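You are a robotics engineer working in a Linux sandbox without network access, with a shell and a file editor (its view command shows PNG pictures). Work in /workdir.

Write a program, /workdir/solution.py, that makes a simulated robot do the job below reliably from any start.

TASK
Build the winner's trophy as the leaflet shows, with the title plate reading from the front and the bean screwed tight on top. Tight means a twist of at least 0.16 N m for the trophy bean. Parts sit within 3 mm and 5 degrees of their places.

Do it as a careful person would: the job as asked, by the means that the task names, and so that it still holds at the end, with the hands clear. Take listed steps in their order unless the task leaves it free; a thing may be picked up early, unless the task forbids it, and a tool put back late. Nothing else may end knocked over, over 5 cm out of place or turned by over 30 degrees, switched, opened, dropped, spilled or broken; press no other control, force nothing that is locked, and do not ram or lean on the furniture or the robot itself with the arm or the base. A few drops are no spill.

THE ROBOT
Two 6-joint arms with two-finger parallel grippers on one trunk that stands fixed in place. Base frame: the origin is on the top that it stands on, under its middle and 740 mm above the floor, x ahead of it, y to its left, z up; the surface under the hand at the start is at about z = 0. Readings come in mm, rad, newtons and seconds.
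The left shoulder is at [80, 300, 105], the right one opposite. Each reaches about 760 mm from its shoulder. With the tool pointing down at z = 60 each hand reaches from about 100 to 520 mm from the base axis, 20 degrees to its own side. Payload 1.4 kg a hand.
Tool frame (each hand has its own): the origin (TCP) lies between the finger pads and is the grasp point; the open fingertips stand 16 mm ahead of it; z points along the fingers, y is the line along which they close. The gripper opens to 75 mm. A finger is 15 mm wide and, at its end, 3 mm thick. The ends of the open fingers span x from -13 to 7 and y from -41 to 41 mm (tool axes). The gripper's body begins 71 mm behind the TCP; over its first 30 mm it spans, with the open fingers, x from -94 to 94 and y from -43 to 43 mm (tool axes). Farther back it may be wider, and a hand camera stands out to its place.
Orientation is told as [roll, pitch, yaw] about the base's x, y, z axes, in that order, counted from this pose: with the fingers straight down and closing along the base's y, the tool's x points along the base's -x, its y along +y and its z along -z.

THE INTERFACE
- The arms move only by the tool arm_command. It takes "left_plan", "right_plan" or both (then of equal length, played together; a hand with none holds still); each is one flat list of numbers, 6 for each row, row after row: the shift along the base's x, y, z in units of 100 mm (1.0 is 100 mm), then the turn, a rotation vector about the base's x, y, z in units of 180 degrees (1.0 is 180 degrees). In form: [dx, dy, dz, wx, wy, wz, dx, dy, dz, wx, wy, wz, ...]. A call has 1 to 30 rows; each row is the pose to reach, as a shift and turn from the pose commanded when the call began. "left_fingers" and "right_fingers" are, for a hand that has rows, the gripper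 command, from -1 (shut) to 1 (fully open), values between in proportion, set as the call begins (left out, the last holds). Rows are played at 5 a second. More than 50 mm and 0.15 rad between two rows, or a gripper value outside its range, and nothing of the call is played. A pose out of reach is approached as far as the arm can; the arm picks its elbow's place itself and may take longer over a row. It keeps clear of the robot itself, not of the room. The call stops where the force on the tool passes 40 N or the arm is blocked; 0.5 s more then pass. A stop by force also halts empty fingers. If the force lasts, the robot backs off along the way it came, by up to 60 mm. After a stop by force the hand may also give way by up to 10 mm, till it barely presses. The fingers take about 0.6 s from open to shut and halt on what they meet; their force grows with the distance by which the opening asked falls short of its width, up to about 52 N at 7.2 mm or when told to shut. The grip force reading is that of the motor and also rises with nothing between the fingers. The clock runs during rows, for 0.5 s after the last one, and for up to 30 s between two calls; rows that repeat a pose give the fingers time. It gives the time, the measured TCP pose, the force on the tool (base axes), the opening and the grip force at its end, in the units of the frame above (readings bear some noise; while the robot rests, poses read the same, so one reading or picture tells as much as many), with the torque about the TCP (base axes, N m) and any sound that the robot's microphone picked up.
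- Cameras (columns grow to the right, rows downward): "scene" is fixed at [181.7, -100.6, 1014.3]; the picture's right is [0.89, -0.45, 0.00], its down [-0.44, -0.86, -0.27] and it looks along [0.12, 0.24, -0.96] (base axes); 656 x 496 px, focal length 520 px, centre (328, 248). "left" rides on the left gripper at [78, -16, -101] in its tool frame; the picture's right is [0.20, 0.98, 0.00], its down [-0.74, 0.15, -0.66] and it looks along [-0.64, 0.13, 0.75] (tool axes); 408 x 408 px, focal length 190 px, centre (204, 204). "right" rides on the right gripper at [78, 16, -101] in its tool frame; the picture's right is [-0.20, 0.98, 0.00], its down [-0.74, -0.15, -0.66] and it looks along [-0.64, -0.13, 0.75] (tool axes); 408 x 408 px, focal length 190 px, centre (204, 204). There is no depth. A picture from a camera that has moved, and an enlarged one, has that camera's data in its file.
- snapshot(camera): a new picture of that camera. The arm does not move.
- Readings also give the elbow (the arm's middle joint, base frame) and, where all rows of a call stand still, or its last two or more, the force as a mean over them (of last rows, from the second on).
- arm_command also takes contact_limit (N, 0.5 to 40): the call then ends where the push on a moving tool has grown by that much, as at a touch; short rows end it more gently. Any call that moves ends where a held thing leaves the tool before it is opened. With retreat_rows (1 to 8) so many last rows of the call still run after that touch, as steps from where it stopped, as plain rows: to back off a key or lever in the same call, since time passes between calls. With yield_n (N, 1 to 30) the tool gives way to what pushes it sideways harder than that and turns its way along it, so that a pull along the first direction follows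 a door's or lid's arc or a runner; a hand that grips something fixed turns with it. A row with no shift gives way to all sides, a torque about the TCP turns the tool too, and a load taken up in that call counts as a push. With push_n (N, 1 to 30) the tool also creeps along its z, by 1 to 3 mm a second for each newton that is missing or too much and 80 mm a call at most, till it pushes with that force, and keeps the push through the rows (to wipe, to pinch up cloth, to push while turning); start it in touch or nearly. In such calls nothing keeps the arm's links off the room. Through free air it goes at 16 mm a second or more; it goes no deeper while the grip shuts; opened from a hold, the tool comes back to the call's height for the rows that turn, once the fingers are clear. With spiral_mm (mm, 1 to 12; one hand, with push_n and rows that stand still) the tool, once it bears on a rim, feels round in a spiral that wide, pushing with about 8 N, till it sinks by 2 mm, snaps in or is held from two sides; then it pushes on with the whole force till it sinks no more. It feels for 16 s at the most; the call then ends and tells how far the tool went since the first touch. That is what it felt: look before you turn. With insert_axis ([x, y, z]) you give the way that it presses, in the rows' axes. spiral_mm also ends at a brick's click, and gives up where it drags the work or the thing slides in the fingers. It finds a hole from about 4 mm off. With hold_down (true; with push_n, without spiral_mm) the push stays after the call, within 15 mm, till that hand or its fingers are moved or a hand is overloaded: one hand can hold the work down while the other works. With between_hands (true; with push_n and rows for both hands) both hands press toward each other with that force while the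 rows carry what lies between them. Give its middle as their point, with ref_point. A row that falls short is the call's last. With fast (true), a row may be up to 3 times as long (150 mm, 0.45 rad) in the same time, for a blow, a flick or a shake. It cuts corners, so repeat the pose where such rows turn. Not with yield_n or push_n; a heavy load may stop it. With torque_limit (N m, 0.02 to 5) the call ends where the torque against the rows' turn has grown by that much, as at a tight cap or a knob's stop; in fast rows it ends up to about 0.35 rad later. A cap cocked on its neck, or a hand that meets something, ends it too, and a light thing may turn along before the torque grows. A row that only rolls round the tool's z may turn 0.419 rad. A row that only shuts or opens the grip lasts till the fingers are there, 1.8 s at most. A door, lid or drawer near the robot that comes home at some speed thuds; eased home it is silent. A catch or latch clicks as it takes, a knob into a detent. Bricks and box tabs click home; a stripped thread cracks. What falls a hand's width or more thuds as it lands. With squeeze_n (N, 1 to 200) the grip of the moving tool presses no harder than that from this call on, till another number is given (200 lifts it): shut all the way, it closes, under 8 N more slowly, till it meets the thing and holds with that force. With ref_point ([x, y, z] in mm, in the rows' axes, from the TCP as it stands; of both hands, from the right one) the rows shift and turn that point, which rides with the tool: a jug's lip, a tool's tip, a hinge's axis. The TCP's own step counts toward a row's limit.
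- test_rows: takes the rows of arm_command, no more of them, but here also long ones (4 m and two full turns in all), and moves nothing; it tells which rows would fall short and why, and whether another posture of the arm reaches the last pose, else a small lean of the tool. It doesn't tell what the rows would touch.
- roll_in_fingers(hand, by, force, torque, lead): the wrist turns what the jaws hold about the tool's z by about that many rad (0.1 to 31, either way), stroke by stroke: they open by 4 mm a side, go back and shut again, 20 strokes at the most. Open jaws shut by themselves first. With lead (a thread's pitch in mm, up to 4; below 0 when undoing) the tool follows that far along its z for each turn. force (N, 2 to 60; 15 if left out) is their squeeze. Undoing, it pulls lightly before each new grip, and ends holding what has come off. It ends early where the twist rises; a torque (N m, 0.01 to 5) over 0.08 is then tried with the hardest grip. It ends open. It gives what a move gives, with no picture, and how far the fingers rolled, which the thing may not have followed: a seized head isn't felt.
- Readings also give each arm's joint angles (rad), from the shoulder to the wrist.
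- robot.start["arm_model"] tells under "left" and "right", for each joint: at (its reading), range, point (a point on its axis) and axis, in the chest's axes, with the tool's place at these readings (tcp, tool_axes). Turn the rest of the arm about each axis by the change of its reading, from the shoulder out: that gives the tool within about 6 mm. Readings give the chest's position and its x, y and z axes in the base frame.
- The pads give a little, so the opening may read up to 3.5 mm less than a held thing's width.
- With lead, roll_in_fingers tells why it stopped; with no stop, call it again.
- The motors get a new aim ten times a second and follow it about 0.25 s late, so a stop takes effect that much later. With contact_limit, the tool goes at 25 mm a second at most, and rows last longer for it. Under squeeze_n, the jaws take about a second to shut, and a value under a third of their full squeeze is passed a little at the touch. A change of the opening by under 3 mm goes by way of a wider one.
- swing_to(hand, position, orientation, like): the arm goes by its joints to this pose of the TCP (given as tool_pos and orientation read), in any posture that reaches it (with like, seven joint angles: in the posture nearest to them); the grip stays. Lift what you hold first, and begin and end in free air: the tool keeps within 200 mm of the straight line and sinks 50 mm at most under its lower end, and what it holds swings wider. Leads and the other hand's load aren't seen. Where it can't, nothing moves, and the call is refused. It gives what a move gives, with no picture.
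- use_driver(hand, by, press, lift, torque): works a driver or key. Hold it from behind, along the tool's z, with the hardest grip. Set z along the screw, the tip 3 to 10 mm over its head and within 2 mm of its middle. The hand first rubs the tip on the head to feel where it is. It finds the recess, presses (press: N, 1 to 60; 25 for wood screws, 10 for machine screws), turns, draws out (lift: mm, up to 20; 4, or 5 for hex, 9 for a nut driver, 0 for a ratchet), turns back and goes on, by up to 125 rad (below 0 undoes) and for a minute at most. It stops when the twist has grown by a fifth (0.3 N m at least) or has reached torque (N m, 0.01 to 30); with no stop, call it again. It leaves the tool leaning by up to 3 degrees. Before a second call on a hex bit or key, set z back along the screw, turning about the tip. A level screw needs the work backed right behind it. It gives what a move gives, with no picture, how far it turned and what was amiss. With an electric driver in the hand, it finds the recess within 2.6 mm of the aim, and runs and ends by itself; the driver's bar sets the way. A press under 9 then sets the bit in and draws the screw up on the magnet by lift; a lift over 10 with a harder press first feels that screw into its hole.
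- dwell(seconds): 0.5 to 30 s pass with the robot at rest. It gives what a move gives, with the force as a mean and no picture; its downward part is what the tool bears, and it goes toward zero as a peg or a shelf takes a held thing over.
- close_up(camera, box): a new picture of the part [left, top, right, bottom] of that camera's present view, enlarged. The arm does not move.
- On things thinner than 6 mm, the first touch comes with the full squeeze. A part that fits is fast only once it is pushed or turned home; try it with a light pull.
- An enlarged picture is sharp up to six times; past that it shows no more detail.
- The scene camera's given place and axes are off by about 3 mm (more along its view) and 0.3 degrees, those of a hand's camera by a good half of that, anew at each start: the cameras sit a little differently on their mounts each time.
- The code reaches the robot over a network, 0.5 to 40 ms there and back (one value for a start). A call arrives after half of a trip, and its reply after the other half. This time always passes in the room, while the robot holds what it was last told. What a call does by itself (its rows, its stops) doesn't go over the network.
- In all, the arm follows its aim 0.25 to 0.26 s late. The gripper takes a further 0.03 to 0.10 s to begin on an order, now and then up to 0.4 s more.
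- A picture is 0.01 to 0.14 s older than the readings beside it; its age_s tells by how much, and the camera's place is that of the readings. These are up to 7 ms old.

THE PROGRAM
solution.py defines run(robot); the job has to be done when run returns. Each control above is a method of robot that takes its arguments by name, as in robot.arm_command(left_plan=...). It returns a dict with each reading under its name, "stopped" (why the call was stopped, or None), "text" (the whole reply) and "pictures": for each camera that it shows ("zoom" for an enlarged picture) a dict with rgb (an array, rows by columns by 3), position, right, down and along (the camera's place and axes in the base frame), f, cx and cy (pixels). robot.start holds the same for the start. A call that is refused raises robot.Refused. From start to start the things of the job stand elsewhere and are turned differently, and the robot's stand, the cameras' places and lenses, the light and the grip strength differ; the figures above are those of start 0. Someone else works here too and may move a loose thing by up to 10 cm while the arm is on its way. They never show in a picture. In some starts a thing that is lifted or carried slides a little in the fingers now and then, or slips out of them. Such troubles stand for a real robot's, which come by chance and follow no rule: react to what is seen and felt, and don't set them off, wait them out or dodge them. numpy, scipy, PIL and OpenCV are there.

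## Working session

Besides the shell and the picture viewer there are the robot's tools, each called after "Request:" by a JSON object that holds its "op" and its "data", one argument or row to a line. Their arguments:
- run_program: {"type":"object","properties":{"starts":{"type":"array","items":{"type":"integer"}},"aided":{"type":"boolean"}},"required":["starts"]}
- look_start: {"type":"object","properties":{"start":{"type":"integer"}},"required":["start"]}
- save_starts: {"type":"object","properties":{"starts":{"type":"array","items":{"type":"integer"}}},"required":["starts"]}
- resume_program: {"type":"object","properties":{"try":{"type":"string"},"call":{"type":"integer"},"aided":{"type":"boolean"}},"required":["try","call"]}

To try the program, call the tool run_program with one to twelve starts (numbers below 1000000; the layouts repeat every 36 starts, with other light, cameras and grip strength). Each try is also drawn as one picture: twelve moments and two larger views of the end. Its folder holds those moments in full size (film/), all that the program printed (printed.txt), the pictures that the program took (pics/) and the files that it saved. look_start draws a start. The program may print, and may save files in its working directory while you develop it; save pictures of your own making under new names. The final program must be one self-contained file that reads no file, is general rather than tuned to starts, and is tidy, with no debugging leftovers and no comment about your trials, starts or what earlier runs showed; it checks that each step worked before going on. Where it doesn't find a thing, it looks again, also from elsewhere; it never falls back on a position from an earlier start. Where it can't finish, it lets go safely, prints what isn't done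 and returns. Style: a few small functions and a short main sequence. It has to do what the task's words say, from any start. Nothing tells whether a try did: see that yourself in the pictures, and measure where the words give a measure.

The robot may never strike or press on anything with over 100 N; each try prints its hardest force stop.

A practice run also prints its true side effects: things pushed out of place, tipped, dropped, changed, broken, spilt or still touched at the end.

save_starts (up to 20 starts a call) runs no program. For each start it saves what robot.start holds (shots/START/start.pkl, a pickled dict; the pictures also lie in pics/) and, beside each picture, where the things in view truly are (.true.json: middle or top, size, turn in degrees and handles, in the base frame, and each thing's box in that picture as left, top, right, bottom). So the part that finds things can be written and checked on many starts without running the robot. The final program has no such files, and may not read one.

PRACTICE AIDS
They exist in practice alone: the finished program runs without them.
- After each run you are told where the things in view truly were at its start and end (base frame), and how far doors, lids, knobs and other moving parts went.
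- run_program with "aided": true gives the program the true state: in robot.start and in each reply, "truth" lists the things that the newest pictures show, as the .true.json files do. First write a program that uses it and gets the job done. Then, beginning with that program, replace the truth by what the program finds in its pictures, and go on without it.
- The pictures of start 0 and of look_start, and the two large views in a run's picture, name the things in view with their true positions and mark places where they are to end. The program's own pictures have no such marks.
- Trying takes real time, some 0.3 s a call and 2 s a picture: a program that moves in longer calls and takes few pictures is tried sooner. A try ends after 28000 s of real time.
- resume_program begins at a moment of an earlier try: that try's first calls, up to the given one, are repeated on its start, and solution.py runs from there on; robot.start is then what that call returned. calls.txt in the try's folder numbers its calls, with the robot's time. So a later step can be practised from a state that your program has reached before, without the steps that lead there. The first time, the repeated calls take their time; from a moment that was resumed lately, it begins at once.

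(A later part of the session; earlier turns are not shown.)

```bash
cd /workdir; wc -l src/* dev/*; cat src/a_*.py src/b_*.py
```

```text
   119 src/a_geometry.py
    33 src/b_shapes.py
    89 src/c_arms.py
   137 src/d_world.py
   181 src/e_outlines.py
   163 src/f_recognising.py
   191 src/g_motion.py
    51 src/h_views.py
   132 src/i_plans.py
   227 src/j_steps.py
    17 dev/at.py
    62 dev/base.py
    21 dev/begin.py
     3 dev/build.sh
    27 dev/c1.py
    30 dev/c2.py
   465 dev/cal0.pkl
    27 dev/cal0.py
     9 dev/cal1.py
    27 dev/cal2.py
    37 dev/cal3.py
    27 dev/cal4.py
    32 dev/col0.py
    50 dev/det.py
    17 dev/det2.py
    71 dev/dry.py
     3 dev/dryall.sh
    24 dev/e1.py
    23 dev/e10.py
    19 dev/e2.py
    22 dev/e3.py
    20 dev/e4.py
    31 dev/e5.py
    22 dev/e6.py
    26 dev/e7.py
    20 dev/e8.py
    32 dev/e9.py
    51 dev/extract.py
    31 dev/fake.py
    15 dev/fing0.py
    64 dev/fing1.py
    60 dev/fit0.py
     5 dev/fr0.py
    14 dev/fr1.py
    15 dev/fr2.py
    55 dev/hooks.py
    13 dev/layouts.py
  1323 dev/lib.py
   100 dev/m1.py
     4 dev/m2.py
     4 dev/m3.py
    19 dev/models.py
     7 dev/mont.py
    13 dev/mv.py
    17 dev/ov.py
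    10 dev/pans.py
    16 dev/plan0.py
    29 dev/plinth0.py
    15 dev/plinth1.py
    25 dev/prof.py
    26 dev/replay.py
    57 dev/shapefit.py
    39 dev/shapes0.py
     9 dev/shots.py
     1 dev/state.py
     3 dev/state.sh
     5 dev/sub.py
    37 dev/tune.py
    21 dev/util.py
    35 dev/zooms.py
  4625 total
"""Builds the winner's trophy: the plate into its slot, seven parts onto the rod, the bean on top.

One Kalman filter holds the places of all things together with the errors of the arms and
cameras. Outlines fitted to the pictures feed it, and every move is aimed through it.
Units are mm and rad, poses are 4 x 4 matrices.
"""
import collections
import copy
import itertools
from math import acos, asin, atan2, hypot, pi, radians

import cv2
import numpy as np
from numpy.linalg import inv, norm
from scipy.ndimage import gaussian_filter1d
from scipy.optimize import minimize
from scipy.spatial import ConvexHull
from scipy.spatial.transform import Rotation

# ---------------------------------------------------------------- geometry

X, Y, Z = np.eye(3)


def pose(shift=(0, 0, 0), turn=(0, 0, 0)):
    result = np.eye(4)
    result[:3, :3] = cv2.Rodrigues(np.array(turn, float))[0]
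    result[:3, 3] = shift
    return result


def turn_of(frame):
    return Rotation.from_matrix(frame[:3, :3]).as_rotvec()


def yaw_of(frame):
    return atan2(frame[1, 0], frame[0, 0])


def wrap(angle):
    return (angle + pi) % (2 * pi) - pi


def carry(frame, points):
    return np.asarray(points) @ frame[:3, :3].T + frame[:3, 3]


def raised(frame, height):
    return pose(height * Z) @ frame


def adjoint(frame):
    """Maps a small shift and turn in this frame to the same motion in the base frame."""
    axes, (x, y, z) = frame[:3, :3], frame[:3, 3]
    result = np.kron(np.eye(2), axes)
    result[:3, 3:] = np.array([[0, -z, y], [z, 0, -x], [-y, x, 0]]) @ axes
    return result


def between(start, end, step=30.0, angle=0.1):
    """Poses along the straight way from start (left out) to end."""
    shift, turn = end[:3, 3] - start[:3, 3], turn_of(inv(start) @ end)
    count = int(max(norm(shift) / step, norm(turn) / angle)) + 1
    return [pose(shift * t) @ start @ pose(turn=turn * t) for t in np.arange(1, count + 1) / count]


class Solid:
    """A convex body: its corners, its faces and a ball around it."""

    def __init__(self, points):
        hull = ConvexHull(points)
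        self.points = points[hull.vertices]
        self.faces = np.unique(hull.equations.round(5), axis=0)
        self.middle = (points.min(0) + points.max(0)) / 2
        self.radius = norm(points - self.middle, axis=1).max()

    def heights(self, points):
        return points @ self.faces[:, :3].T + self.faces[:, 3]

    def blocks(self, eye, points, margin):
        """Which of the sight lines from the eye to the points pass through this body."""
        near, far = self.heights(eye) - margin, self.heights(points) - margin
        share = near / (near - far + 1e-9)
        enter = np.where(near > 0, np.where(far < 0, share, 2), 0).max(1)
        return enter < np.where((near <= 0) & (far > 0), share, 1).min(1)


def ring(radius, z, x=0.0, flat=1.0, count=48):
    angle = np.arange(count) * 2 * pi / count
    return np.c_[x + radius * np.cos(angle), flat * radius * np.sin(angle), np.full(count, z)]


def lathe(*profile, **options):
    return Solid(np.vstack([ring(radius, z, **options) for radius, z in profile]))


def corners(xs, ys, zs):
    return np.array(list(itertools.product(xs, ys, zs)), float)


def block(*spans):
    return Solid(corners(*spans))


def clearance(movers, fixed, enough=40.0):
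    """A lower bound of the distance between two lists of (solid, frame), told up to `enough`."""
    if not movers or not fixed:
        return enough
    balls = [np.array([[*carry(f, s.middle), s.radius] for s, f in group]) for group in (movers, fixed)]
    apart = norm(balls[0][:, None, :3] - balls[1][:, :3], axis=2) - balls[0][:, 3:] - balls[1][:, 3]
    for i, j in np.argwhere(apart < enough):
        (a, frame_a), (b, frame_b) = movers[i], fixed[j]
        relative = inv(frame_a) @ frame_b
        gap = b.heights(carry(inv(relative), a.points)).min(0).max()
        if gap < enough:
            enough = min(enough, max(gap, a.heights(carry(relative, b.points)).min(0).max()))
    return enough


# ---------------------------------------------------------------- the things

ROD_X, ROD_TOP, PLINTH_TOP, SLOT_X = 12.0, 211.5, 42.0, -50.0
ORDER = ["foot", "column", "collar", "stem", "saucer", "cup", "lid"]
HEIGHT = dict(foot=18, column=34, collar=12, stem=20, saucer=20, cup=38, lid=17, bean=58, plate=36)
BEAN = [(15.4 * np.cos(t), 34.4 + 23.6 * np.sin(t)) for t in np.linspace(-1.2, 1.5, 12)]
HANDLE = [((36.6 + (7 + 3.3 * np.cos(b)) * np.cos(a)), 3.3 * np.sin(b), 23.5 + (7 + 3.3 * np.cos(b)) * np.sin(a))
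          for a in np.linspace(-pi / 2, pi / 2, 9) for b in np.linspace(-pi / 2, pi / 2, 5)]
SOLIDS = dict(
    plinth=[Solid(np.vstack([corners((-x, x), (-y, y), zs) for x, y, zs in
                             ((65, 57, (3, 41)), (64, 58, (3, 41)), (64, 57, (2, PLINTH_TOP)))])),
            block((SLOT_X - 6, SLOT_X + 6), (-50, 50), (PLINTH_TOP, 51)),
            lathe((3.8, PLINTH_TOP), (3.8, 209.8), (2.9, ROD_TOP), x=ROD_X)],
    foot=[lathe((27.2, 0), (28, 0.6), (28, 9.7), (19.3, 14)), lathe((19.3, 14), (17, 18))],
    column=[lathe((14.5, 0), (16.5, 8.5), (17, 17), (16.5, 25.5), (14.5, 34))],
    collar=[lathe((18.5, 0), (21, 2), (21, 10), (18.5, 12))],
    stem=[lathe((12.4, 0), (13, 0.6), (13, 19.4), (12.4, 20))],
    saucer=[lathe((19, 0), (42, 9), (42, 12.2)), lathe((14, 12.2), (14, 19), (13.2, 20))],
    cup=[lathe((15.8, 0), (27, 13.2), (29.3, 37.3), (28.6, 38)), Solid(np.vstack([HANDLE, corners((27,), (-2.3, 2.3), (13.2, 33.8))]))],
    lid=[lathe((28, 0), (29, 1), (29, 4), (12, 7.2)), lathe((12, 7.2), (12, 15.7), (11, 17))],
    bean=[lathe((12, 0), (12, 3), (8.3, 13.2)), lathe(*BEAN, flat=0.77, count=32)],
    plate=[block((-1.5, 1.5), (-45, 45), (0, 36))],
    rest=[block((-22, 22), (-52, 52), (0, 8)), block((-5.7, 5.7), (-51, 51), (8, 17))],
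    leaflet=[Solid(np.vstack([corners((-96, -93), (-210, 210), (0,)), corners((57,), (-210, 210), (265,))]))],
    stand=[lathe((52, 0), (52, 40), count=16), Solid(np.vstack([ring(36, 40, count=8), ring(30, 750, -300, count=8)])),
           block((26, 97), (200, 400), (-9, 2)), block((26, 97), (-400, -200), (-9, 2))])
RIMS = dict(plinth=[corners((SLOT_X - 6, SLOT_X + 6), (-50, 50), (51,)), ring(2.9, ROD_TOP, ROD_X)],
            plate=[corners((-1.5, 1.5), ys, zs) for ys, zs in (((-45, 45), (36,)), ((45,), (0, 36)), ((-45,), (0, 36)))],
            rest=[corners((-22, 22), (-52, 52), (8,)), corners((-5.7, 5.7), (-51, 51), (17,))],
            foot=[ring(4.9, 18), ring(17, 18)],
            column=[ring(14.5, 34), ring(4.7, 34)], collar=[ring(21, 10), ring(5, 12)], stem=[ring(4.7, 20)],
            saucer=[ring(5, 20)], cup=[ring(28.6, 38), ring(26.8, 38)], lid=[ring(4.7, 17), ring(29, 4)])
```

```bash
cd /workdir; cat src/c_*.py src/d_*.py
```

```text
# ---------------------------------------------------------------- the arms

SIDE = dict(left=1, right=-1)
OTHER = dict(left="right", right="left")
DOWN = pose(turn=pi * Y)
AXES = (Z, Y, Y, Y, Z, X)
STEPS = [pose(), pose(20 * X), pose(264 * Z, -pi / 2 * Y), pose((245, 0, 60)), pose(74 * X), pose()]
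FLANGE = pose(turn=pi / 2 * Y) @ pose((44, 0, 166.3))
LOW = np.array([-2.58, -1.536, 0.035, -1.536, -1.45, -2.06])
HIGH = np.array([2.58, 2.06, 3.054, 1.536, 1.45, 2.06])
FRICTION = np.array([3.3, 10, 7.5, 8, 8.5, 4.5]) / 1000  # how far a motor trails its command
BACKLASH = np.array([3.2, 0.9, 0.3, 0.5, 1.4, 1.2]) / 1000  # how far a link trails its motor
# Spreads of an arm's errors: joint zeros, sag, place of its base, of its tool, and a passing remainder.
ARM_SPREAD = np.r_[[0.01] * 3, [0.035] * 3, [0.008] * 3, [6] * 3, 0.005, 0.012, 0.005, [1.5] * 3, [0.005] * 3,
                   [0.8] * 3, [0.003] * 3]
LINKS = [[lathe((48, -105), (48, 45), count=12)], [block((-38, 38), (-45, 45), (-35, 300))],
         [Solid(np.vstack([corners((-35, 60), (-45, 45), (-35, 95)), corners((280,), (-38, 38), (25, 95))]))],
         [block((-30, 108), (-36, 36), (-34, 85))], [], []]
PALM = [block((-96, 6), (-43, 43), (-97, -70)), lathe((34, -215), (34, -97), x=-44, count=12),
        block((-94, -70), (-15, 15), (-125, -95))]
TIP = [(16, -4.5, 4.5, 1.6), (15.2, -6, 6.3, 2.7), (-12, -28.7, 7, 6.9)]
ROOT = [(-12, -28.7, 7, 6.9), (-55, -60, 7, 25), (-70, -60, 7, 25)]
SPUR = [(-42, -50, 7, 8), (-56, -96, 7, 14), (-70, -96, 7, 14)]
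CORNER = np.array([7.0, 0, 16.0])  # the lowest point of a tilted finger


def finger_piece(sections, side, pad=0.0):
    """From sections of (z, least x, greatest x, thickness)."""
    return Solid(np.vstack([corners(xs, (side * pad, side * (pad + thick)), (z,)) for z, *xs, thick in sections]))


FINGERS = {side: [finger_piece(piece, side) for piece in (TIP, ROOT, SPUR)] for side in (1, -1)}
SOLIDS["fingertips"] = [finger_piece(TIP, side, 37.6) for side in (1, -1)]
LENSES = {hand: [block((68, 100), (-17 * side - 16, -17 * side + 16), (-124, -96)),
                 block((-15, 80), (-24, 24), (-128, -113))] for hand, side in SIDE.items()}


def chain(hand, joints, base=np.eye(4)):
    """The frames of the six links and of the tool."""
    frames = [pose((60, 300 * SIDE[hand], 105)) @ base]
    for step, axis, angle in zip(STEPS, AXES, joints):
        frames.append(frames[-1] @ step @ pose(turn=axis * angle))
    return frames[1:] + [frames[-1] @ FLANGE]


def joints_for(hand, tool):
    """The joint angles at which the readings give this tool pose, or None."""
    wrist = tool @ inv(FLANGE)
    x, y, z = wrist[:3, 3] - (60, 300 * SIDE[hand], 105)
    swing = atan2(y, x)
    axes = pose(turn=-swing * Z) @ wrist
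    pitch = atan2(-axes[2, 0], axes[0, 0])
    out, up = hypot(x, y) - 20 - 74 * np.cos(pitch), z + 74 * np.sin(pitch)
    span, forearm = hypot(out, up), hypot(245, 60)
    if not 15 < span < 264 + forearm - 3:
        return None
    shoulder = atan2(out, up) - acos((264 ** 2 + span ** 2 - forearm ** 2) / (528 * span))
    elbow = pi - acos((264 ** 2 + forearm ** 2 - span ** 2) / (528 * forearm)) + atan2(60, 245)
    return np.array([swing, shoulder, elbow, pitch - shoulder - elbow + pi / 2,
                     asin(np.clip(axes[1, 0], -1, 1)), atan2(-axes[1, 2], axes[1, 1])])


def true_chain(hand, joints, errors):
    """The chain with the arm's errors, and the load on the three joints that sag."""
    frames = chain(hand, joints)
    reach = [frame[:2, 3] @ frames[0][:2, 0] for frame in frames]
    load = [np.dot([0, 0, 1.4, 0.7, 0.7, 0.4, 0.3], np.subtract(reach, reach[1])) / 800,
            np.dot([0, 0, 0, 0.7, 0.7, 0.4, 0.3], np.subtract(reach, reach[2])) / 500,
            np.dot([0, 0, 0, 0, 0.5, 0.1, 0.3], np.subtract(reach, reach[3])) / 100]
    frames = chain(hand, joints + errors[:6] + np.r_[0, (0.006 + errors[6:9]) * load, 0, 0],
                   pose(errors[9:12], errors[12:15]))
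    frames[6] = frames[6] @ pose(*(errors[15:21] + errors[21:]).reshape(2, 3))
    return frames, load


def hand_bodies(hand, tool, opening):
    fingers = [(piece, tool @ pose(side * opening / 2 * Y)) for side in FINGERS for piece in FINGERS[side]]
    return fingers + [(solid, tool) for solid in PALM + LENSES[hand]]


def link_bodies(frames):
    return [(solid, frame) for solids, frame in zip(LINKS, frames) for solid in solids]


def pointing(heading, tilt):
    """The tool closing level, with its fingers tilted from straight down toward the heading."""
    return pose(turn=heading * Z) @ pose(turn=-tilt * Y) @ DOWN


# ---------------------------------------------------------------- what is known of the world

def spread(shift, turn):
    """Six standard deviations from mm and degrees, each one number or three."""
    return np.r_[np.ones(3) * shift, np.radians(np.ones(3) * turn)]


def tool_reading(reply, hand):
    frame = pose(reply[hand + "_tool_pos"], Rotation.from_euler("xyz", reply[hand + "_orientation"]).as_rotvec())
    return frame @ DOWN


def camera_reading(picture):
    frame = pose(picture["position"])
    frame[:3, :3] = Rotation.from_matrix(np.c_[picture["right"], picture["down"], picture["along"]]).as_matrix()
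    return frame


class World:
    """A tree of frames (hands, cameras, things) whose errors one Kalman filter estimates."""

    def __init__(self, start):
        self.state, self.cov = np.zeros(0), np.zeros((0, 0))
        self.slots, self.tree, self.give, self.hunches = {}, {}, {}, {}
        self.motors, self.joints, self.opening = {}, {}, {}
        for hand in SIDE:
            self.renew(hand, ARM_SPREAD)
            mount = inv(tool_reading(start, hand)) @ camera_reading(start["pictures"][hand])
            self.put(hand + " camera", hand, mount, spread((1.1, 1.1, 1.8), 0.2))
        self.put("scene camera", None, camera_reading(start["pictures"]["scene"]), spread((3, 3, 8), 0.3))
        self.put("stand", None, pose(), spread(0, 0))
        self.read(start)

    def renew(self, name, deviations):
        """Forgets the estimate of a node's error."""
        if name not in self.slots:
            self.slots[name] = len(self.state) + np.arange(len(deviations))
            self.state, self.cov = np.pad(self.state, (0, len(deviations))), np.pad(self.cov, (0, len(deviations)))
        slots = self.slots[name]
        self.state[slots] = self.cov[slots] = self.cov[:, slots] = 0
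        self.loosen(name, deviations)

    def loosen(self, name, deviations):
        """Adds doubt: one deviation for each error, or a matrix whose columns are ways to be off."""
        ways = np.diag(deviations) if deviations.ndim == 1 else deviations
        self.cov[np.ix_(self.slots[name], self.slots[name])] += ways @ ways.T

    def put(self, name, parent, place, deviations):
        self.tree[name], self.give[name] = (parent, place), deviations
        self.renew(name, deviations)

    def follow(self, hand, motors):
        """Moves the links after the motors, through the backlash; the passing error fades on the way."""
        before = self.joints.get(hand, motors)
        self.motors[hand], self.joints[hand] = motors, np.clip(before, motors - BACKLASH, motors + BACKLASH)
        moved = norm(self.joints[hand] - before)
        slots, keep = self.slots[hand][21:], np.exp(-moved / 0.6 - min(0.05, 5 * moved))
        self.state[slots] *= keep
        self.cov[slots] *= keep
        self.cov[:, slots] *= keep
        self.cov[slots, slots] += (1 - keep ** 2) * ARM_SPREAD[21:] ** 2

    def read(self, reply):
        for hand, side in SIDE.items():
            swing, shoulder, _, elbow, pitch, sway, roll = reply[hand + "_joint angles"]
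            self.follow(hand, np.array([-side * swing, shoulder, elbow, pitch, side * (sway - pi / 2), -side * roll]))
            self.opening[hand] = reply[hand + "_opening"]

    def links(self, hand, joints=None):
        return true_chain(hand, self.joints[hand] if joints is None else joints, self.state[self.slots[hand]])[0]

    def frame(self, name):
        if name is None:
            return np.eye(4)
        if name in SIDE:
            return self.links(name)[6]
        parent, place = self.tree[name]
        return self.frame(parent) @ place @ pose(*self.state[self.slots[name]].reshape(2, 3))

    def jacobian(self, name):
        """How the frame moves with each error, as a motion in the base frame."""
        result = np.zeros((6, len(self.state)))
        if name in SIDE:
            frames, load = true_chain(name, self.joints[name], self.state[self.slots[name]])
            hinges = np.array([adjoint(frame)[:, 3:] @ axis for frame, axis in zip(frames, AXES)]).T
            base, tool = adjoint(pose(frames[0][:3, 3])), adjoint(frames[6])
            result[:, self.slots[name]] = np.hstack([hinges, hinges[:, 1:4] * load, base, tool, tool])
        elif name is not None:
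            result = self.jacobian(self.tree[name][0])
            result[:, self.slots[name]] = adjoint(self.frame(name))
        return result

    def doubt(self, name, other, point):
        """The covariance of a point of one frame as seen from another."""
        motion = adjoint(pose(-point))[:3] @ (self.jacobian(name) - self.jacobian(other))
        return motion @ self.cov @ motion.T

    def gain(self, motion, info, trust=1.0):
        cross = self.cov @ motion.T / trust
        return cross @ inv(np.eye(len(info)) + info @ motion @ cross)

    def learn(self, name, camera, motion, info, pull):
        """The Kalman update. A surprise is put down to the thing having shifted or to the arm's play."""
        hand = self.tree[camera][0]
        for share in 0.15 * 1.5 ** np.arange(8):
            if pull @ motion @ (self.gain(motion, info, 0.01) - self.gain(motion, info)) @ pull < 13:
                break
            self.loosen(name, share * self.give[name])
            if hand:
                self.loosen(hand, 2 * share * ARM_SPREAD * (np.arange(len(ARM_SPREAD)) >= 21))
        gain = self.gain(motion, info)
        self.state = self.state + gain @ pull
        cov = self.cov - gain @ info @ motion @ self.cov
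        self.cov = (cov + cov.T) / 2

    def solve(self, hand, tool, margin=0.03):
        """The joint readings that truly bring the tool to this pose, or None."""
        aim = tool
        for _ in range(4):
            joints = joints_for(hand, aim)
            if joints is None:
                return None
            aim = tool @ inv(self.links(hand, joints)[6]) @ aim
        return joints if (joints > LOW + margin).all() and (joints < HIGH - margin).all() else None

    def things(self, parent=...):
        return [name for name in SOLIDS if name in self.tree and parent in (..., self.tree[name][0])]

    def bodies(self, names):
        return [(solid, frame) for name in names for frame in [self.frame(name)] for solid in SOLIDS[name]]

    def arm_bodies(self, hand, joints=None):
        frames = self.links(hand, joints)
        return hand_bodies(hand, frames[6], self.opening[hand]) + link_bodies(frames)
```

```bash
cd /workdir; cat src/e_*.py src/f_*.py
```

```text
# ---------------------------------------------------------------- fitting outlines

CHANNELS = np.array([[1 / 3, 1.0, -0.6], [1 / 3, 0, 1.2], [1 / 3, -1.0, -0.6]], np.float32)


class View:
    """One picture, good for as long as its camera has not moved."""

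    def __init__(self, world, camera, picture):
        self.world, self.camera, self.rgb = world, camera + " camera", picture["rgb"]
        self.focal, self.centre = picture["f"], np.array([picture["cx"], picture["cy"]])
        self.size = np.array(self.rgb.shape[1::-1])
        self.colour = self.rgb.astype(np.float32) @ CHANNELS

    def project(self, points):
        """Pixels and depths of points in the base frame."""
        local = carry(inv(self.world.frame(self.camera)), points)
        return local[..., :2] / np.maximum(local[..., 2:], 1) * self.focal + self.centre, local[..., 2]

    def ground(self, pixels, height=0.0):
        """Where the sight lines through these pixels come down to that height."""
        frame = self.world.frame(self.camera)
        rays = np.c_[(pixels - self.centre) / self.focal, np.ones(len(pixels))] @ frame[:3, :3].T
        return frame[:3, 3] + rays * (height - frame[2, 3]) / np.minimum(rays[:, 2:], -0.01)

    def within(self, pixels, border=3):
        return ((pixels > border) & (pixels < self.size - border)).all(-1)

    def slopes(self, points):
        """How the pixels change with the points: n x 2 x 3."""
        pixels, depth = self.project(points)
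        axes = self.world.frame(self.camera)[:3, :3].T
        return (self.focal * axes[:2] - (pixels - self.centre)[..., None] * axes[2]) / depth[:, None, None]


def hidden(eye, points, bodies, margin):
    """Which points some body hides from the eye."""
    result = np.zeros(len(points), bool)
    rays = (points - eye) / norm(points - eye, axis=1, keepdims=True)
    for solid, frame in bodies:
        middle = carry(frame, solid.middle) - eye
        near = (norm(np.cross(rays, middle), axis=1) < solid.radius + abs(margin)) & ~result
        if near.any() and solid.heights(carry(inv(frame), eye)).max() > margin:
            result[near] = solid.blocks(carry(inv(frame), eye), carry(inv(frame), points[near]), margin)
    return result


def border(view, points, step):
    """Points along the picture's outline of a convex shape, with their outward normals."""
    pixels, depth = view.project(points)
    if depth.min() < 10 or np.abs(pixels).max() > 2e4:
        return np.zeros((0, 3)), np.zeros((0, 2))
    a = cv2.convexHull(pixels.astype(np.float32), returnPoints=False).ravel()
    b = np.roll(a, -1)
    sides = pixels[b] - pixels[a]
    ends = np.r_[0, np.cumsum(norm(sides, axis=1))]
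    marks = np.arange(step / 2, ends[-1], step)
    side = np.searchsorted(ends, marks) - 1
    length = np.diff(ends)[side, None]
    share = (marks - ends[side])[:, None] / length
    keep = view.within(pixels[a[side]] + share * sides[side])
    near, far = (1 - share) / depth[a[side], None], share / depth[b[side], None]
    spots = (near * points[a[side]] + far * points[b[side]]) / (near + far)
    return spots[keep], (sides[side, ::-1] * (1, -1) / length)[keep]


def outline(view, name, step=5):
    """The visible edges of a thing: points in its own frame, and their normals in the picture."""
    world = view.world
    frame, eye = world.frame(name), world.frame(view.camera)[:3, 3]
    own, found = world.bodies([name]), []
    shapes = [(solid.points, [body for body in own if body[0] is not solid], 0.4) for solid, _ in own]
    for points, rest, margin in shapes + [(rim, own, -0.3) for rim in RIMS.get(name, [])]:
        spots, normals = border(view, carry(frame, points), step)
        found.append(np.c_[spots, normals][~hidden(eye, spots, rest, margin)])
    found = np.vstack(found)
    if name == "fingertips":
        found = found[carry(inv(frame), found[:, :3])[:, 2] > -3]
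    else:
        found = found[~hidden(eye, found[:, :3], world.bodies(n for n in world.things() if n != name), 0.7)]
        found = found[~hidden(eye, found[:, :3], world.arm_bodies("left") + world.arm_bodies("right"), 1.2)]
    return carry(inv(frame), found[:, :3]), found[:, 3:]


def best_shift(view, pixels, normals, doubt):
    """The shift in the picture, within its doubt, that lays the outline on the strongest edges."""
    reach = np.minimum(3.5 * np.sqrt(np.diag(doubt)) + 4, 150)
    stride = max(1.0, reach.max() / 30)
    blurred = cv2.GaussianBlur(view.colour, (0, 0), 0.6 + 0.7 * stride)
    scale = stride / (blurred[..., :1] + 25) / 8
    across, along = (cv2.Sobel(blurred, -1, *order) * scale for order in ((1, 0), (0, 1)))
    shifts = np.stack(np.meshgrid(*[np.arange(-r, r, stride) for r in reach]), -1).reshape(-1, 2)
    few = slice(None, None, len(pixels) // 150 + 1)
    spots = pixels[few] + shifts[:, None]
    u, v = np.clip(spots, 0, view.size - 1).astype(int).transpose(2, 0, 1)
    a, b, (nu, nv) = across[v, u], along[v, u], normals[few].T[..., None].astype(np.float32)
    edge = np.maximum(norm(a * nu + b * nv, axis=2) - norm(b * nu - a * nv, axis=2), 0) * view.within(spots)
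    far = np.einsum("ni,ij,nj->n", shifts, inv(doubt + 4 * np.eye(2)), shifts)
    return shifts[np.argmax((edge / (edge + 0.04)).mean(1) - 0.006 * far)]


def nearest_edges(view, pixels, normals, width):
    """For each outline point the offset of the likeliest edge along its normal, and that edge's strength."""
    offsets = np.arange(-3 * width - 2, 3 * width + 2.1, 0.5)
    line = pixels[:, None] + offsets[:, None] * normals[:, None] - 0.5
    profile = sum(cv2.remap(view.colour, (line + k * normals[:, None, ::-1] * (1, -1)).astype(np.float32), None,
                            cv2.INTER_LINEAR, borderMode=cv2.BORDER_REPLICATE) for k in range(-2, 3)) / 5
    slope = norm(gaussian_filter1d(profile, 2.2, axis=1, order=1, mode="nearest"), axis=2)
    slope *= 2 / (profile[..., 0].mean(1, keepdims=True) + 25)
    before, here, after = slope[:, :-2], slope[:, 1:-1], slope[:, 2:]
    strength = here ** 2 / (here ** 2 + 0.025 ** 2) * ((here >= before) & (here > after))
    choice = (strength * here ** 0.3 * np.exp(-offsets[1:-1] ** 2 / (2 * width ** 2))).argmax(1)
    before, here, after, strength = (a[np.arange(len(pixels)), choice] for a in (before, here, after, strength))
    return offsets[choice + 1] + np.clip((before - after) / (before - 2 * here + after - 1e-9), -1, 1) / 4, strength


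def agreement(normals, good):
    """The share of an outline that lies on edges, in the direction in which it is worst."""
    weights = (normals @ np.linalg.eigh(normals.T @ normals)[1]) ** 2
    return ((good @ weights + 4 * good.mean()) / (weights.sum(0) + 4)).min()


def pixel_rows(view, points, normals, middle):
    """How far outline points move along their normals for a small shift and turn about the middle."""
    pull = np.einsum("ni,nij->nj", normals, view.slopes(points))
    return np.c_[pull, np.cross(points - middle, pull)]


def fit(view, name, needed=0.6):
    """Lays a thing's outline on the picture and, if it sits well, lets the filter learn from that.

    Gives the share of the outline that lies on edges, or None if too little of it is in sight.
    """
    world = view.world
    spots, normals = outline(view, name)
    if len(spots) < 12:
        return None
    points = carry(world.frame(name), spots)
    middle = points.mean(0)
    slope, ray = view.slopes(middle[None])[0], middle - world.frame(view.camera)[:3, 3]
    per_mm = norm(slope[0])
    doubt = slope @ world.doubt(name, view.camera, middle) @ slope.T + per_mm ** 2 * np.eye(2)
    shift = best_shift(view, view.project(points)[0], normals, 2 * doubt)
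    warp = pixel_rows(view, points, normals, middle)
    warp -= normals @ np.linalg.lstsq(normals, warp)[0]
    # Each picture has errors of its own, most of all in the distance that it tells by size.
    by_size = hypot(0.25, 0.08 * per_mm) / (np.std(warp[:, :3] @ ray) + 1)
    noise = np.r_[spread(hypot(0.15, 0.3 / per_mm), 0.2), by_size]
    world.renew("picture", noise)
    prior, finest, width = world.state.copy(), 1.5 * max(1, per_mm / 4), 0
    for count in itertools.count():
        if count % 3 == 1:
            spots, normals = outline(view, name)
            if len(spots) < 12:
                world.state = prior
                return None
        motion = adjoint(pose(-middle)) @ (world.jacobian(name) - world.jacobian(view.camera))
        if count == 0:
            doubt = np.sqrt(((warp @ motion @ world.cov) * (warp @ motion)).sum(1).max())
            width = np.clip(3 * doubt, 3 * finest, 10 * finest)
        own = world.slots["picture"]
        motion[:, own] = np.c_[np.eye(6), np.r_[ray, 0, 0, 0]]
        points = carry(world.frame(name), spots)
        rows = pixel_rows(view, points, normals, middle)
        lead = shift * (count == 0) + normals * (rows @ motion[:, own] @ world.state[own])[:, None]
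        offset, strength = nearest_edges(view, view.project(points)[0] + lead, normals, width)
        weight = strength / (1 + (offset / (0.8 * width)) ** 2) ** 2
        weight *= min(1, 20 / (weight.sum() + 1e-9)) / (0.35 * min(width, 3 * finest)) ** 2
        miss = offset + normals @ shift * (count == 0) + rows @ (motion @ (world.state - prior))
        evidence = motion, rows.T @ (rows * weight[:, None]), rows.T @ (weight * miss)
        world.state = prior + world.gain(*evidence[:2], trust=0.15) @ evidence[2]
        if width == finest:
            break
        width = max(0.85 * width, finest)
    world.state, share = prior, agreement(normals, (np.abs(offset) < 0.8 * width) & (strength > 0.4))
    if share >= needed:
        world.loosen("picture", 8 * (1 - share) * noise)
        world.learn(name, view.camera, *evidence)
    return share


# ---------------------------------------------------------------- recognising things

# Warmth, redness and lightness, as logarithms counted from the blue of the table.
TINTS = dict(plinth=(0.23, 0, -0.5), leaflet=(0.36, 0, 0.4), rest=(0.9, -0.2, -0.3), foot=(1.2, -0.6, -0.4),
             column=(0.55, 0.1, -0.6), collar=(0.2, 0, -0.1), stem=(1.0, 1.1, -0.6), saucer=(1.2, -0.6, -0.3),
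             cup=(1.4, -0.6, -0.7), lid=(0.42, -0.05, 0.5), bean=(1.1, -0.15, -0.9))
FIRST_YAWS = dict(plinth=np.arange(4) * pi / 2, leaflet=[0], rest=[-0.8, 0, 0.8], cup=np.arange(8) * pi / 4,
                  bean=np.arange(3) * pi / 3)
SLOT_RAILS = corners((SLOT_X - 4, SLOT_X + 4), np.linspace(-45, 45, 7), (50,))
Guess = collections.namedtuple("Guess", "score name place in_sight")


class Segments:
    """What stands out from the table in one picture, as patches at several levels of contrast, largest first."""

    def __init__(self, view):
        self.view, self.free, self.patches = view, self.open_table(view), []
        if self.free.sum() < 500:
            return
        logs = np.log(cv2.GaussianBlur(view.rgb.astype(np.float32), (0, 0), 1) + 8)
        self.tints = logs @ np.float32([[1, 1, 1 / 3], [0, -2, 1 / 3], [-1, 1, 1 / 3]])
        sample = self.tints[self.free][::7]
        self.tints -= np.median(sample[sample[:, 0] <= np.median(sample[:, 0])], axis=0)
        contrast = (self.tints[..., 0] + 0.3 * np.clip(self.tints[..., 2], 0, 0.6)) * self.free
        for level in (0.13, 0.22, 0.4, 0.65):
            for contour in cv2.findContours(np.uint8(contrast > level), cv2.RETR_EXTERNAL, cv2.CHAIN_APPROX_SIMPLE)[0]:
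                if cv2.contourArea(contour) > 30:
                    self.patches.append((cv2.drawContours(0 * np.uint8(self.free), [contour], 0, 1, -1) > 0) & self.free)
        self.patches.sort(key=lambda patch: -patch.sum())

    @staticmethod
    def open_table(view):
        """Which pixels look past the robot at the table before it."""
        world, shape = view.world, view.size[::-1] // 4
        ground = view.ground(np.indices(shape)[::-1].reshape(2, -1).T * 4.0 + 2)
        robot = world.arm_bodies("left") + world.arm_bodies("right")
        robot += world.bodies(["stand"] + world.things("left") + world.things("right"))
        free = (np.abs(ground[:, :2] - (350, 0)) < (400, 780)).all(1)
        free[free] = ~hidden(world.frame(view.camera)[:3, 3], ground[free], robot, 2.5)
        return free.reshape(shape).repeat(4, 0).repeat(4, 1)

    def share_on(self, mask, points):
        pixels = self.view.project(points)[0]
        columns, rows = pixels[self.view.within(pixels)].astype(int).T
        return mask[rows, columns].sum() / len(points)

    def match(self, patch, name, yaw):
        """Slides and turns a thing on the table till its picture covers the patch best: the overlap and the place."""
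        view, body = self.view, SOLIDS[name][0]
        shapes, to_camera = shapes_of(view.world, name), inv(view.world.frame(view.camera))
        left, top, width, height = cv2.boundingRect(np.uint8(patch))
        low = np.maximum((left - width // 2 - 4, top - height // 2 - 4), 0)
        window = np.s_[low[1]:top + 3 * height // 2 + 4, low[0]:left + 3 * width // 2 + 4]
        patch, free = patch[window], self.free[window]

        def place(x, y, turn=0.0):
            return pose((x, y, 0), (yaw + turn / body.radius) * Z)

        def overlap(values):
            drawn, frame = np.zeros(patch.shape, np.uint8), to_camera @ place(*values)
            for points in shapes:
                local = carry(frame, points)
                pixels = local[:, :2] / np.maximum(local[:, 2:], 20) * view.focal + view.centre - low - 0.5
                cv2.fillConvexPoly(drawn, cv2.convexHull(np.int32(8 * pixels)), 1, shift=3)
            drawn = drawn.view(bool) & free
            return np.count_nonzero(drawn & patch) / np.count_nonzero(drawn | patch)

        middle = view.ground(np.argwhere(patch).mean(0)[None, ::-1] + low, min(body.middle[2], 40))[0]
        first = np.r_[middle[:2], [0] * (name in FIRST_YAWS)]
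        if overlap(first) < 0.3:
            return 0.0, None
        simplex = first + body.radius / 3 * np.eye(len(first) + 1, len(first))
        best = minimize(lambda values: -overlap(values), first, method="Nelder-Mead",
                        options=dict(initial_simplex=simplex, xatol=body.radius / 50, fatol=0.01))
        return -best.fun, place(*best.x)

    def guesses(self, patch):
        """What a patch may be, by its colour and shape."""
        tint = np.median(self.tints[patch], axis=0)
        for name, usual in TINTS.items():
            leeway, base = 0.08 + 0.35 * hypot(*usual[:2]), SOLIDS[name][0].points
            oddness = norm((tint - usual) / (leeway, 0.6 * leeway, 0.5))
            for yaw in FIRST_YAWS.get(name, [0]) if oddness < 2 else []:
                overlap, place = self.match(patch, name, yaw)
                if overlap < 0.55 or name == "leaflet" and place[0, 0] < 0.7:
                    continue
                in_sight = self.share_on(self.free, carry(place, base[base[:, 2] < 60]))
                if name == "plinth":
                    in_sight = min(1.5 * in_sight, 2 * self.share_on(self.tints[..., 0] > 0.45, carry(place, SLOT_RAILS)))
                if in_sight > 0.45:
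                    yield Guess(overlap - 0.05 * oddness ** 2, name, place, in_sight)


def shapes_of(world, name):
    """The corners of a thing's bodies and of what it carries, in its own frame."""
    carried = [(solid.points, inv(world.frame(name)) @ frame) for solid, frame in world.bodies(world.things(name))]
    if name == "rest" and "plate" not in world.tree:
        carried = [(SOLIDS["plate"][0].points, pose(8 * Z))]
    return [solid.points for solid in SOLIDS[name]] + [carry(frame, points) for points, frame in carried]


def book_found(world, name, place):
    """Enters a thing as newly seen. The plate stands in its rest with its face toward the robot."""
    if name == "rest":
        place = place @ pose(turn=pi * Z * (place[0, 0] < 0))
        if "plate" not in world.tree:
            world.put("plate", "rest", pose(8 * Z), spread((0.3, 0.7, 0.2), (0.1, 1, 0.2)))
    world.put(name, None, place, spread((4, 4, 0.1), (0.1, 0.1, 3)))
    world.loosen(name, spread((40, 40, 8), (3, 3, 4)) if name == "leaflet" else spread((40, 40, 0), (0, 0, 4)))


def pin(view, name, place):
    """Tells the filter in which direction the camera saw a thing. Gives False, and does not, if that is too far off."""
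    world, point = view.world, view.world.frame(name)[:3, 3]
    across = np.linalg.svd(place[None, :3, 3] - world.frame(view.camera)[:3, 3])[2][1:] / 3
    off, doubt = across @ (place[:3, 3] - point), across @ world.doubt(name, view.camera, point) @ across.T
    turn = wrap((yaw_of(place) - yaw_of(world.frame(name))) * (2 if name in ("rest", "bean") else 1))
    if off @ inv(doubt + np.eye(2)) @ off > 16 or name in FIRST_YAWS and abs(turn) > 0.25:
        return False
    rows = np.c_[across, np.zeros((2, 3))]
    motion = adjoint(pose(-point)) @ (world.jacobian(name) - world.jacobian(view.camera))
    world.learn(name, view.camera, motion, rows.T @ rows, rows.T @ off)
    return True


def trial(view, guess):
    """How well a guess's outline fits, tried on a copy of the filter and with some freedom in distance."""
    view = copy.copy(view)
    view.world = copy.deepcopy(view.world)
    book_found(view.world, guess.name, guess.place)
    view.world.loosen(guess.name, spread((0, 0, 6), (1, 1, 0)))
    pin(view, guess.name, guess.place)
    return fit(view, guess.name, needed=2) or 0.0


def recognise(view, point):
    """Enters the thing that an enlarged picture shows in front of a point, and gives its name.

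    A thing that is not shown beyond doubt is only kept as a hunch.
    """
    world, segments, tried = view.world, Segments(view), []
    central = [patch for patch in segments.patches if segments.share_on(patch, point[None])]
    found = sorted((guess for patch in central for guess in segments.guesses(patch)), key=lambda guess: -guess.score)
    for guess in found:
        if guess.score > found[0].score - 0.15 and all(guess.name != other.name for _, other in tried):
            tried.append((guess.score + trial(view, guess), guess))
    tried.sort(key=lambda entry: -entry[0])
    note('tried',' '.join('%s %.2f %.2f %.0f s%.1f|'%(g.name,g.score,t-g.score,yaw_of(g.place)*57.3,g.in_sight) for t,g in tried))
    if not tried or tried[0][0] < 1.2:
        return None
    merit, (score, name, place, in_sight) = tried[0]
    handle_unclear = name == "cup" and any(guess.name == name and guess.score > score - 0.012
                                           and (guess.place.T @ place)[0, 0] < 0.9 for guess in found)
    if merit < max([1.3] + [rival for rival, _ in tried[1:]]) + 0.1 or in_sight < 0.85 or handle_unclear:
        world.hunches[name] = place[:3, 3]
        return None
    if name == "leaflet" or name not in world.things(None) or not pin(view, name, place):
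        book_found(world, name, place)
        pin(view, name, place)
    fit(view, name, 0.75)
    return name
```

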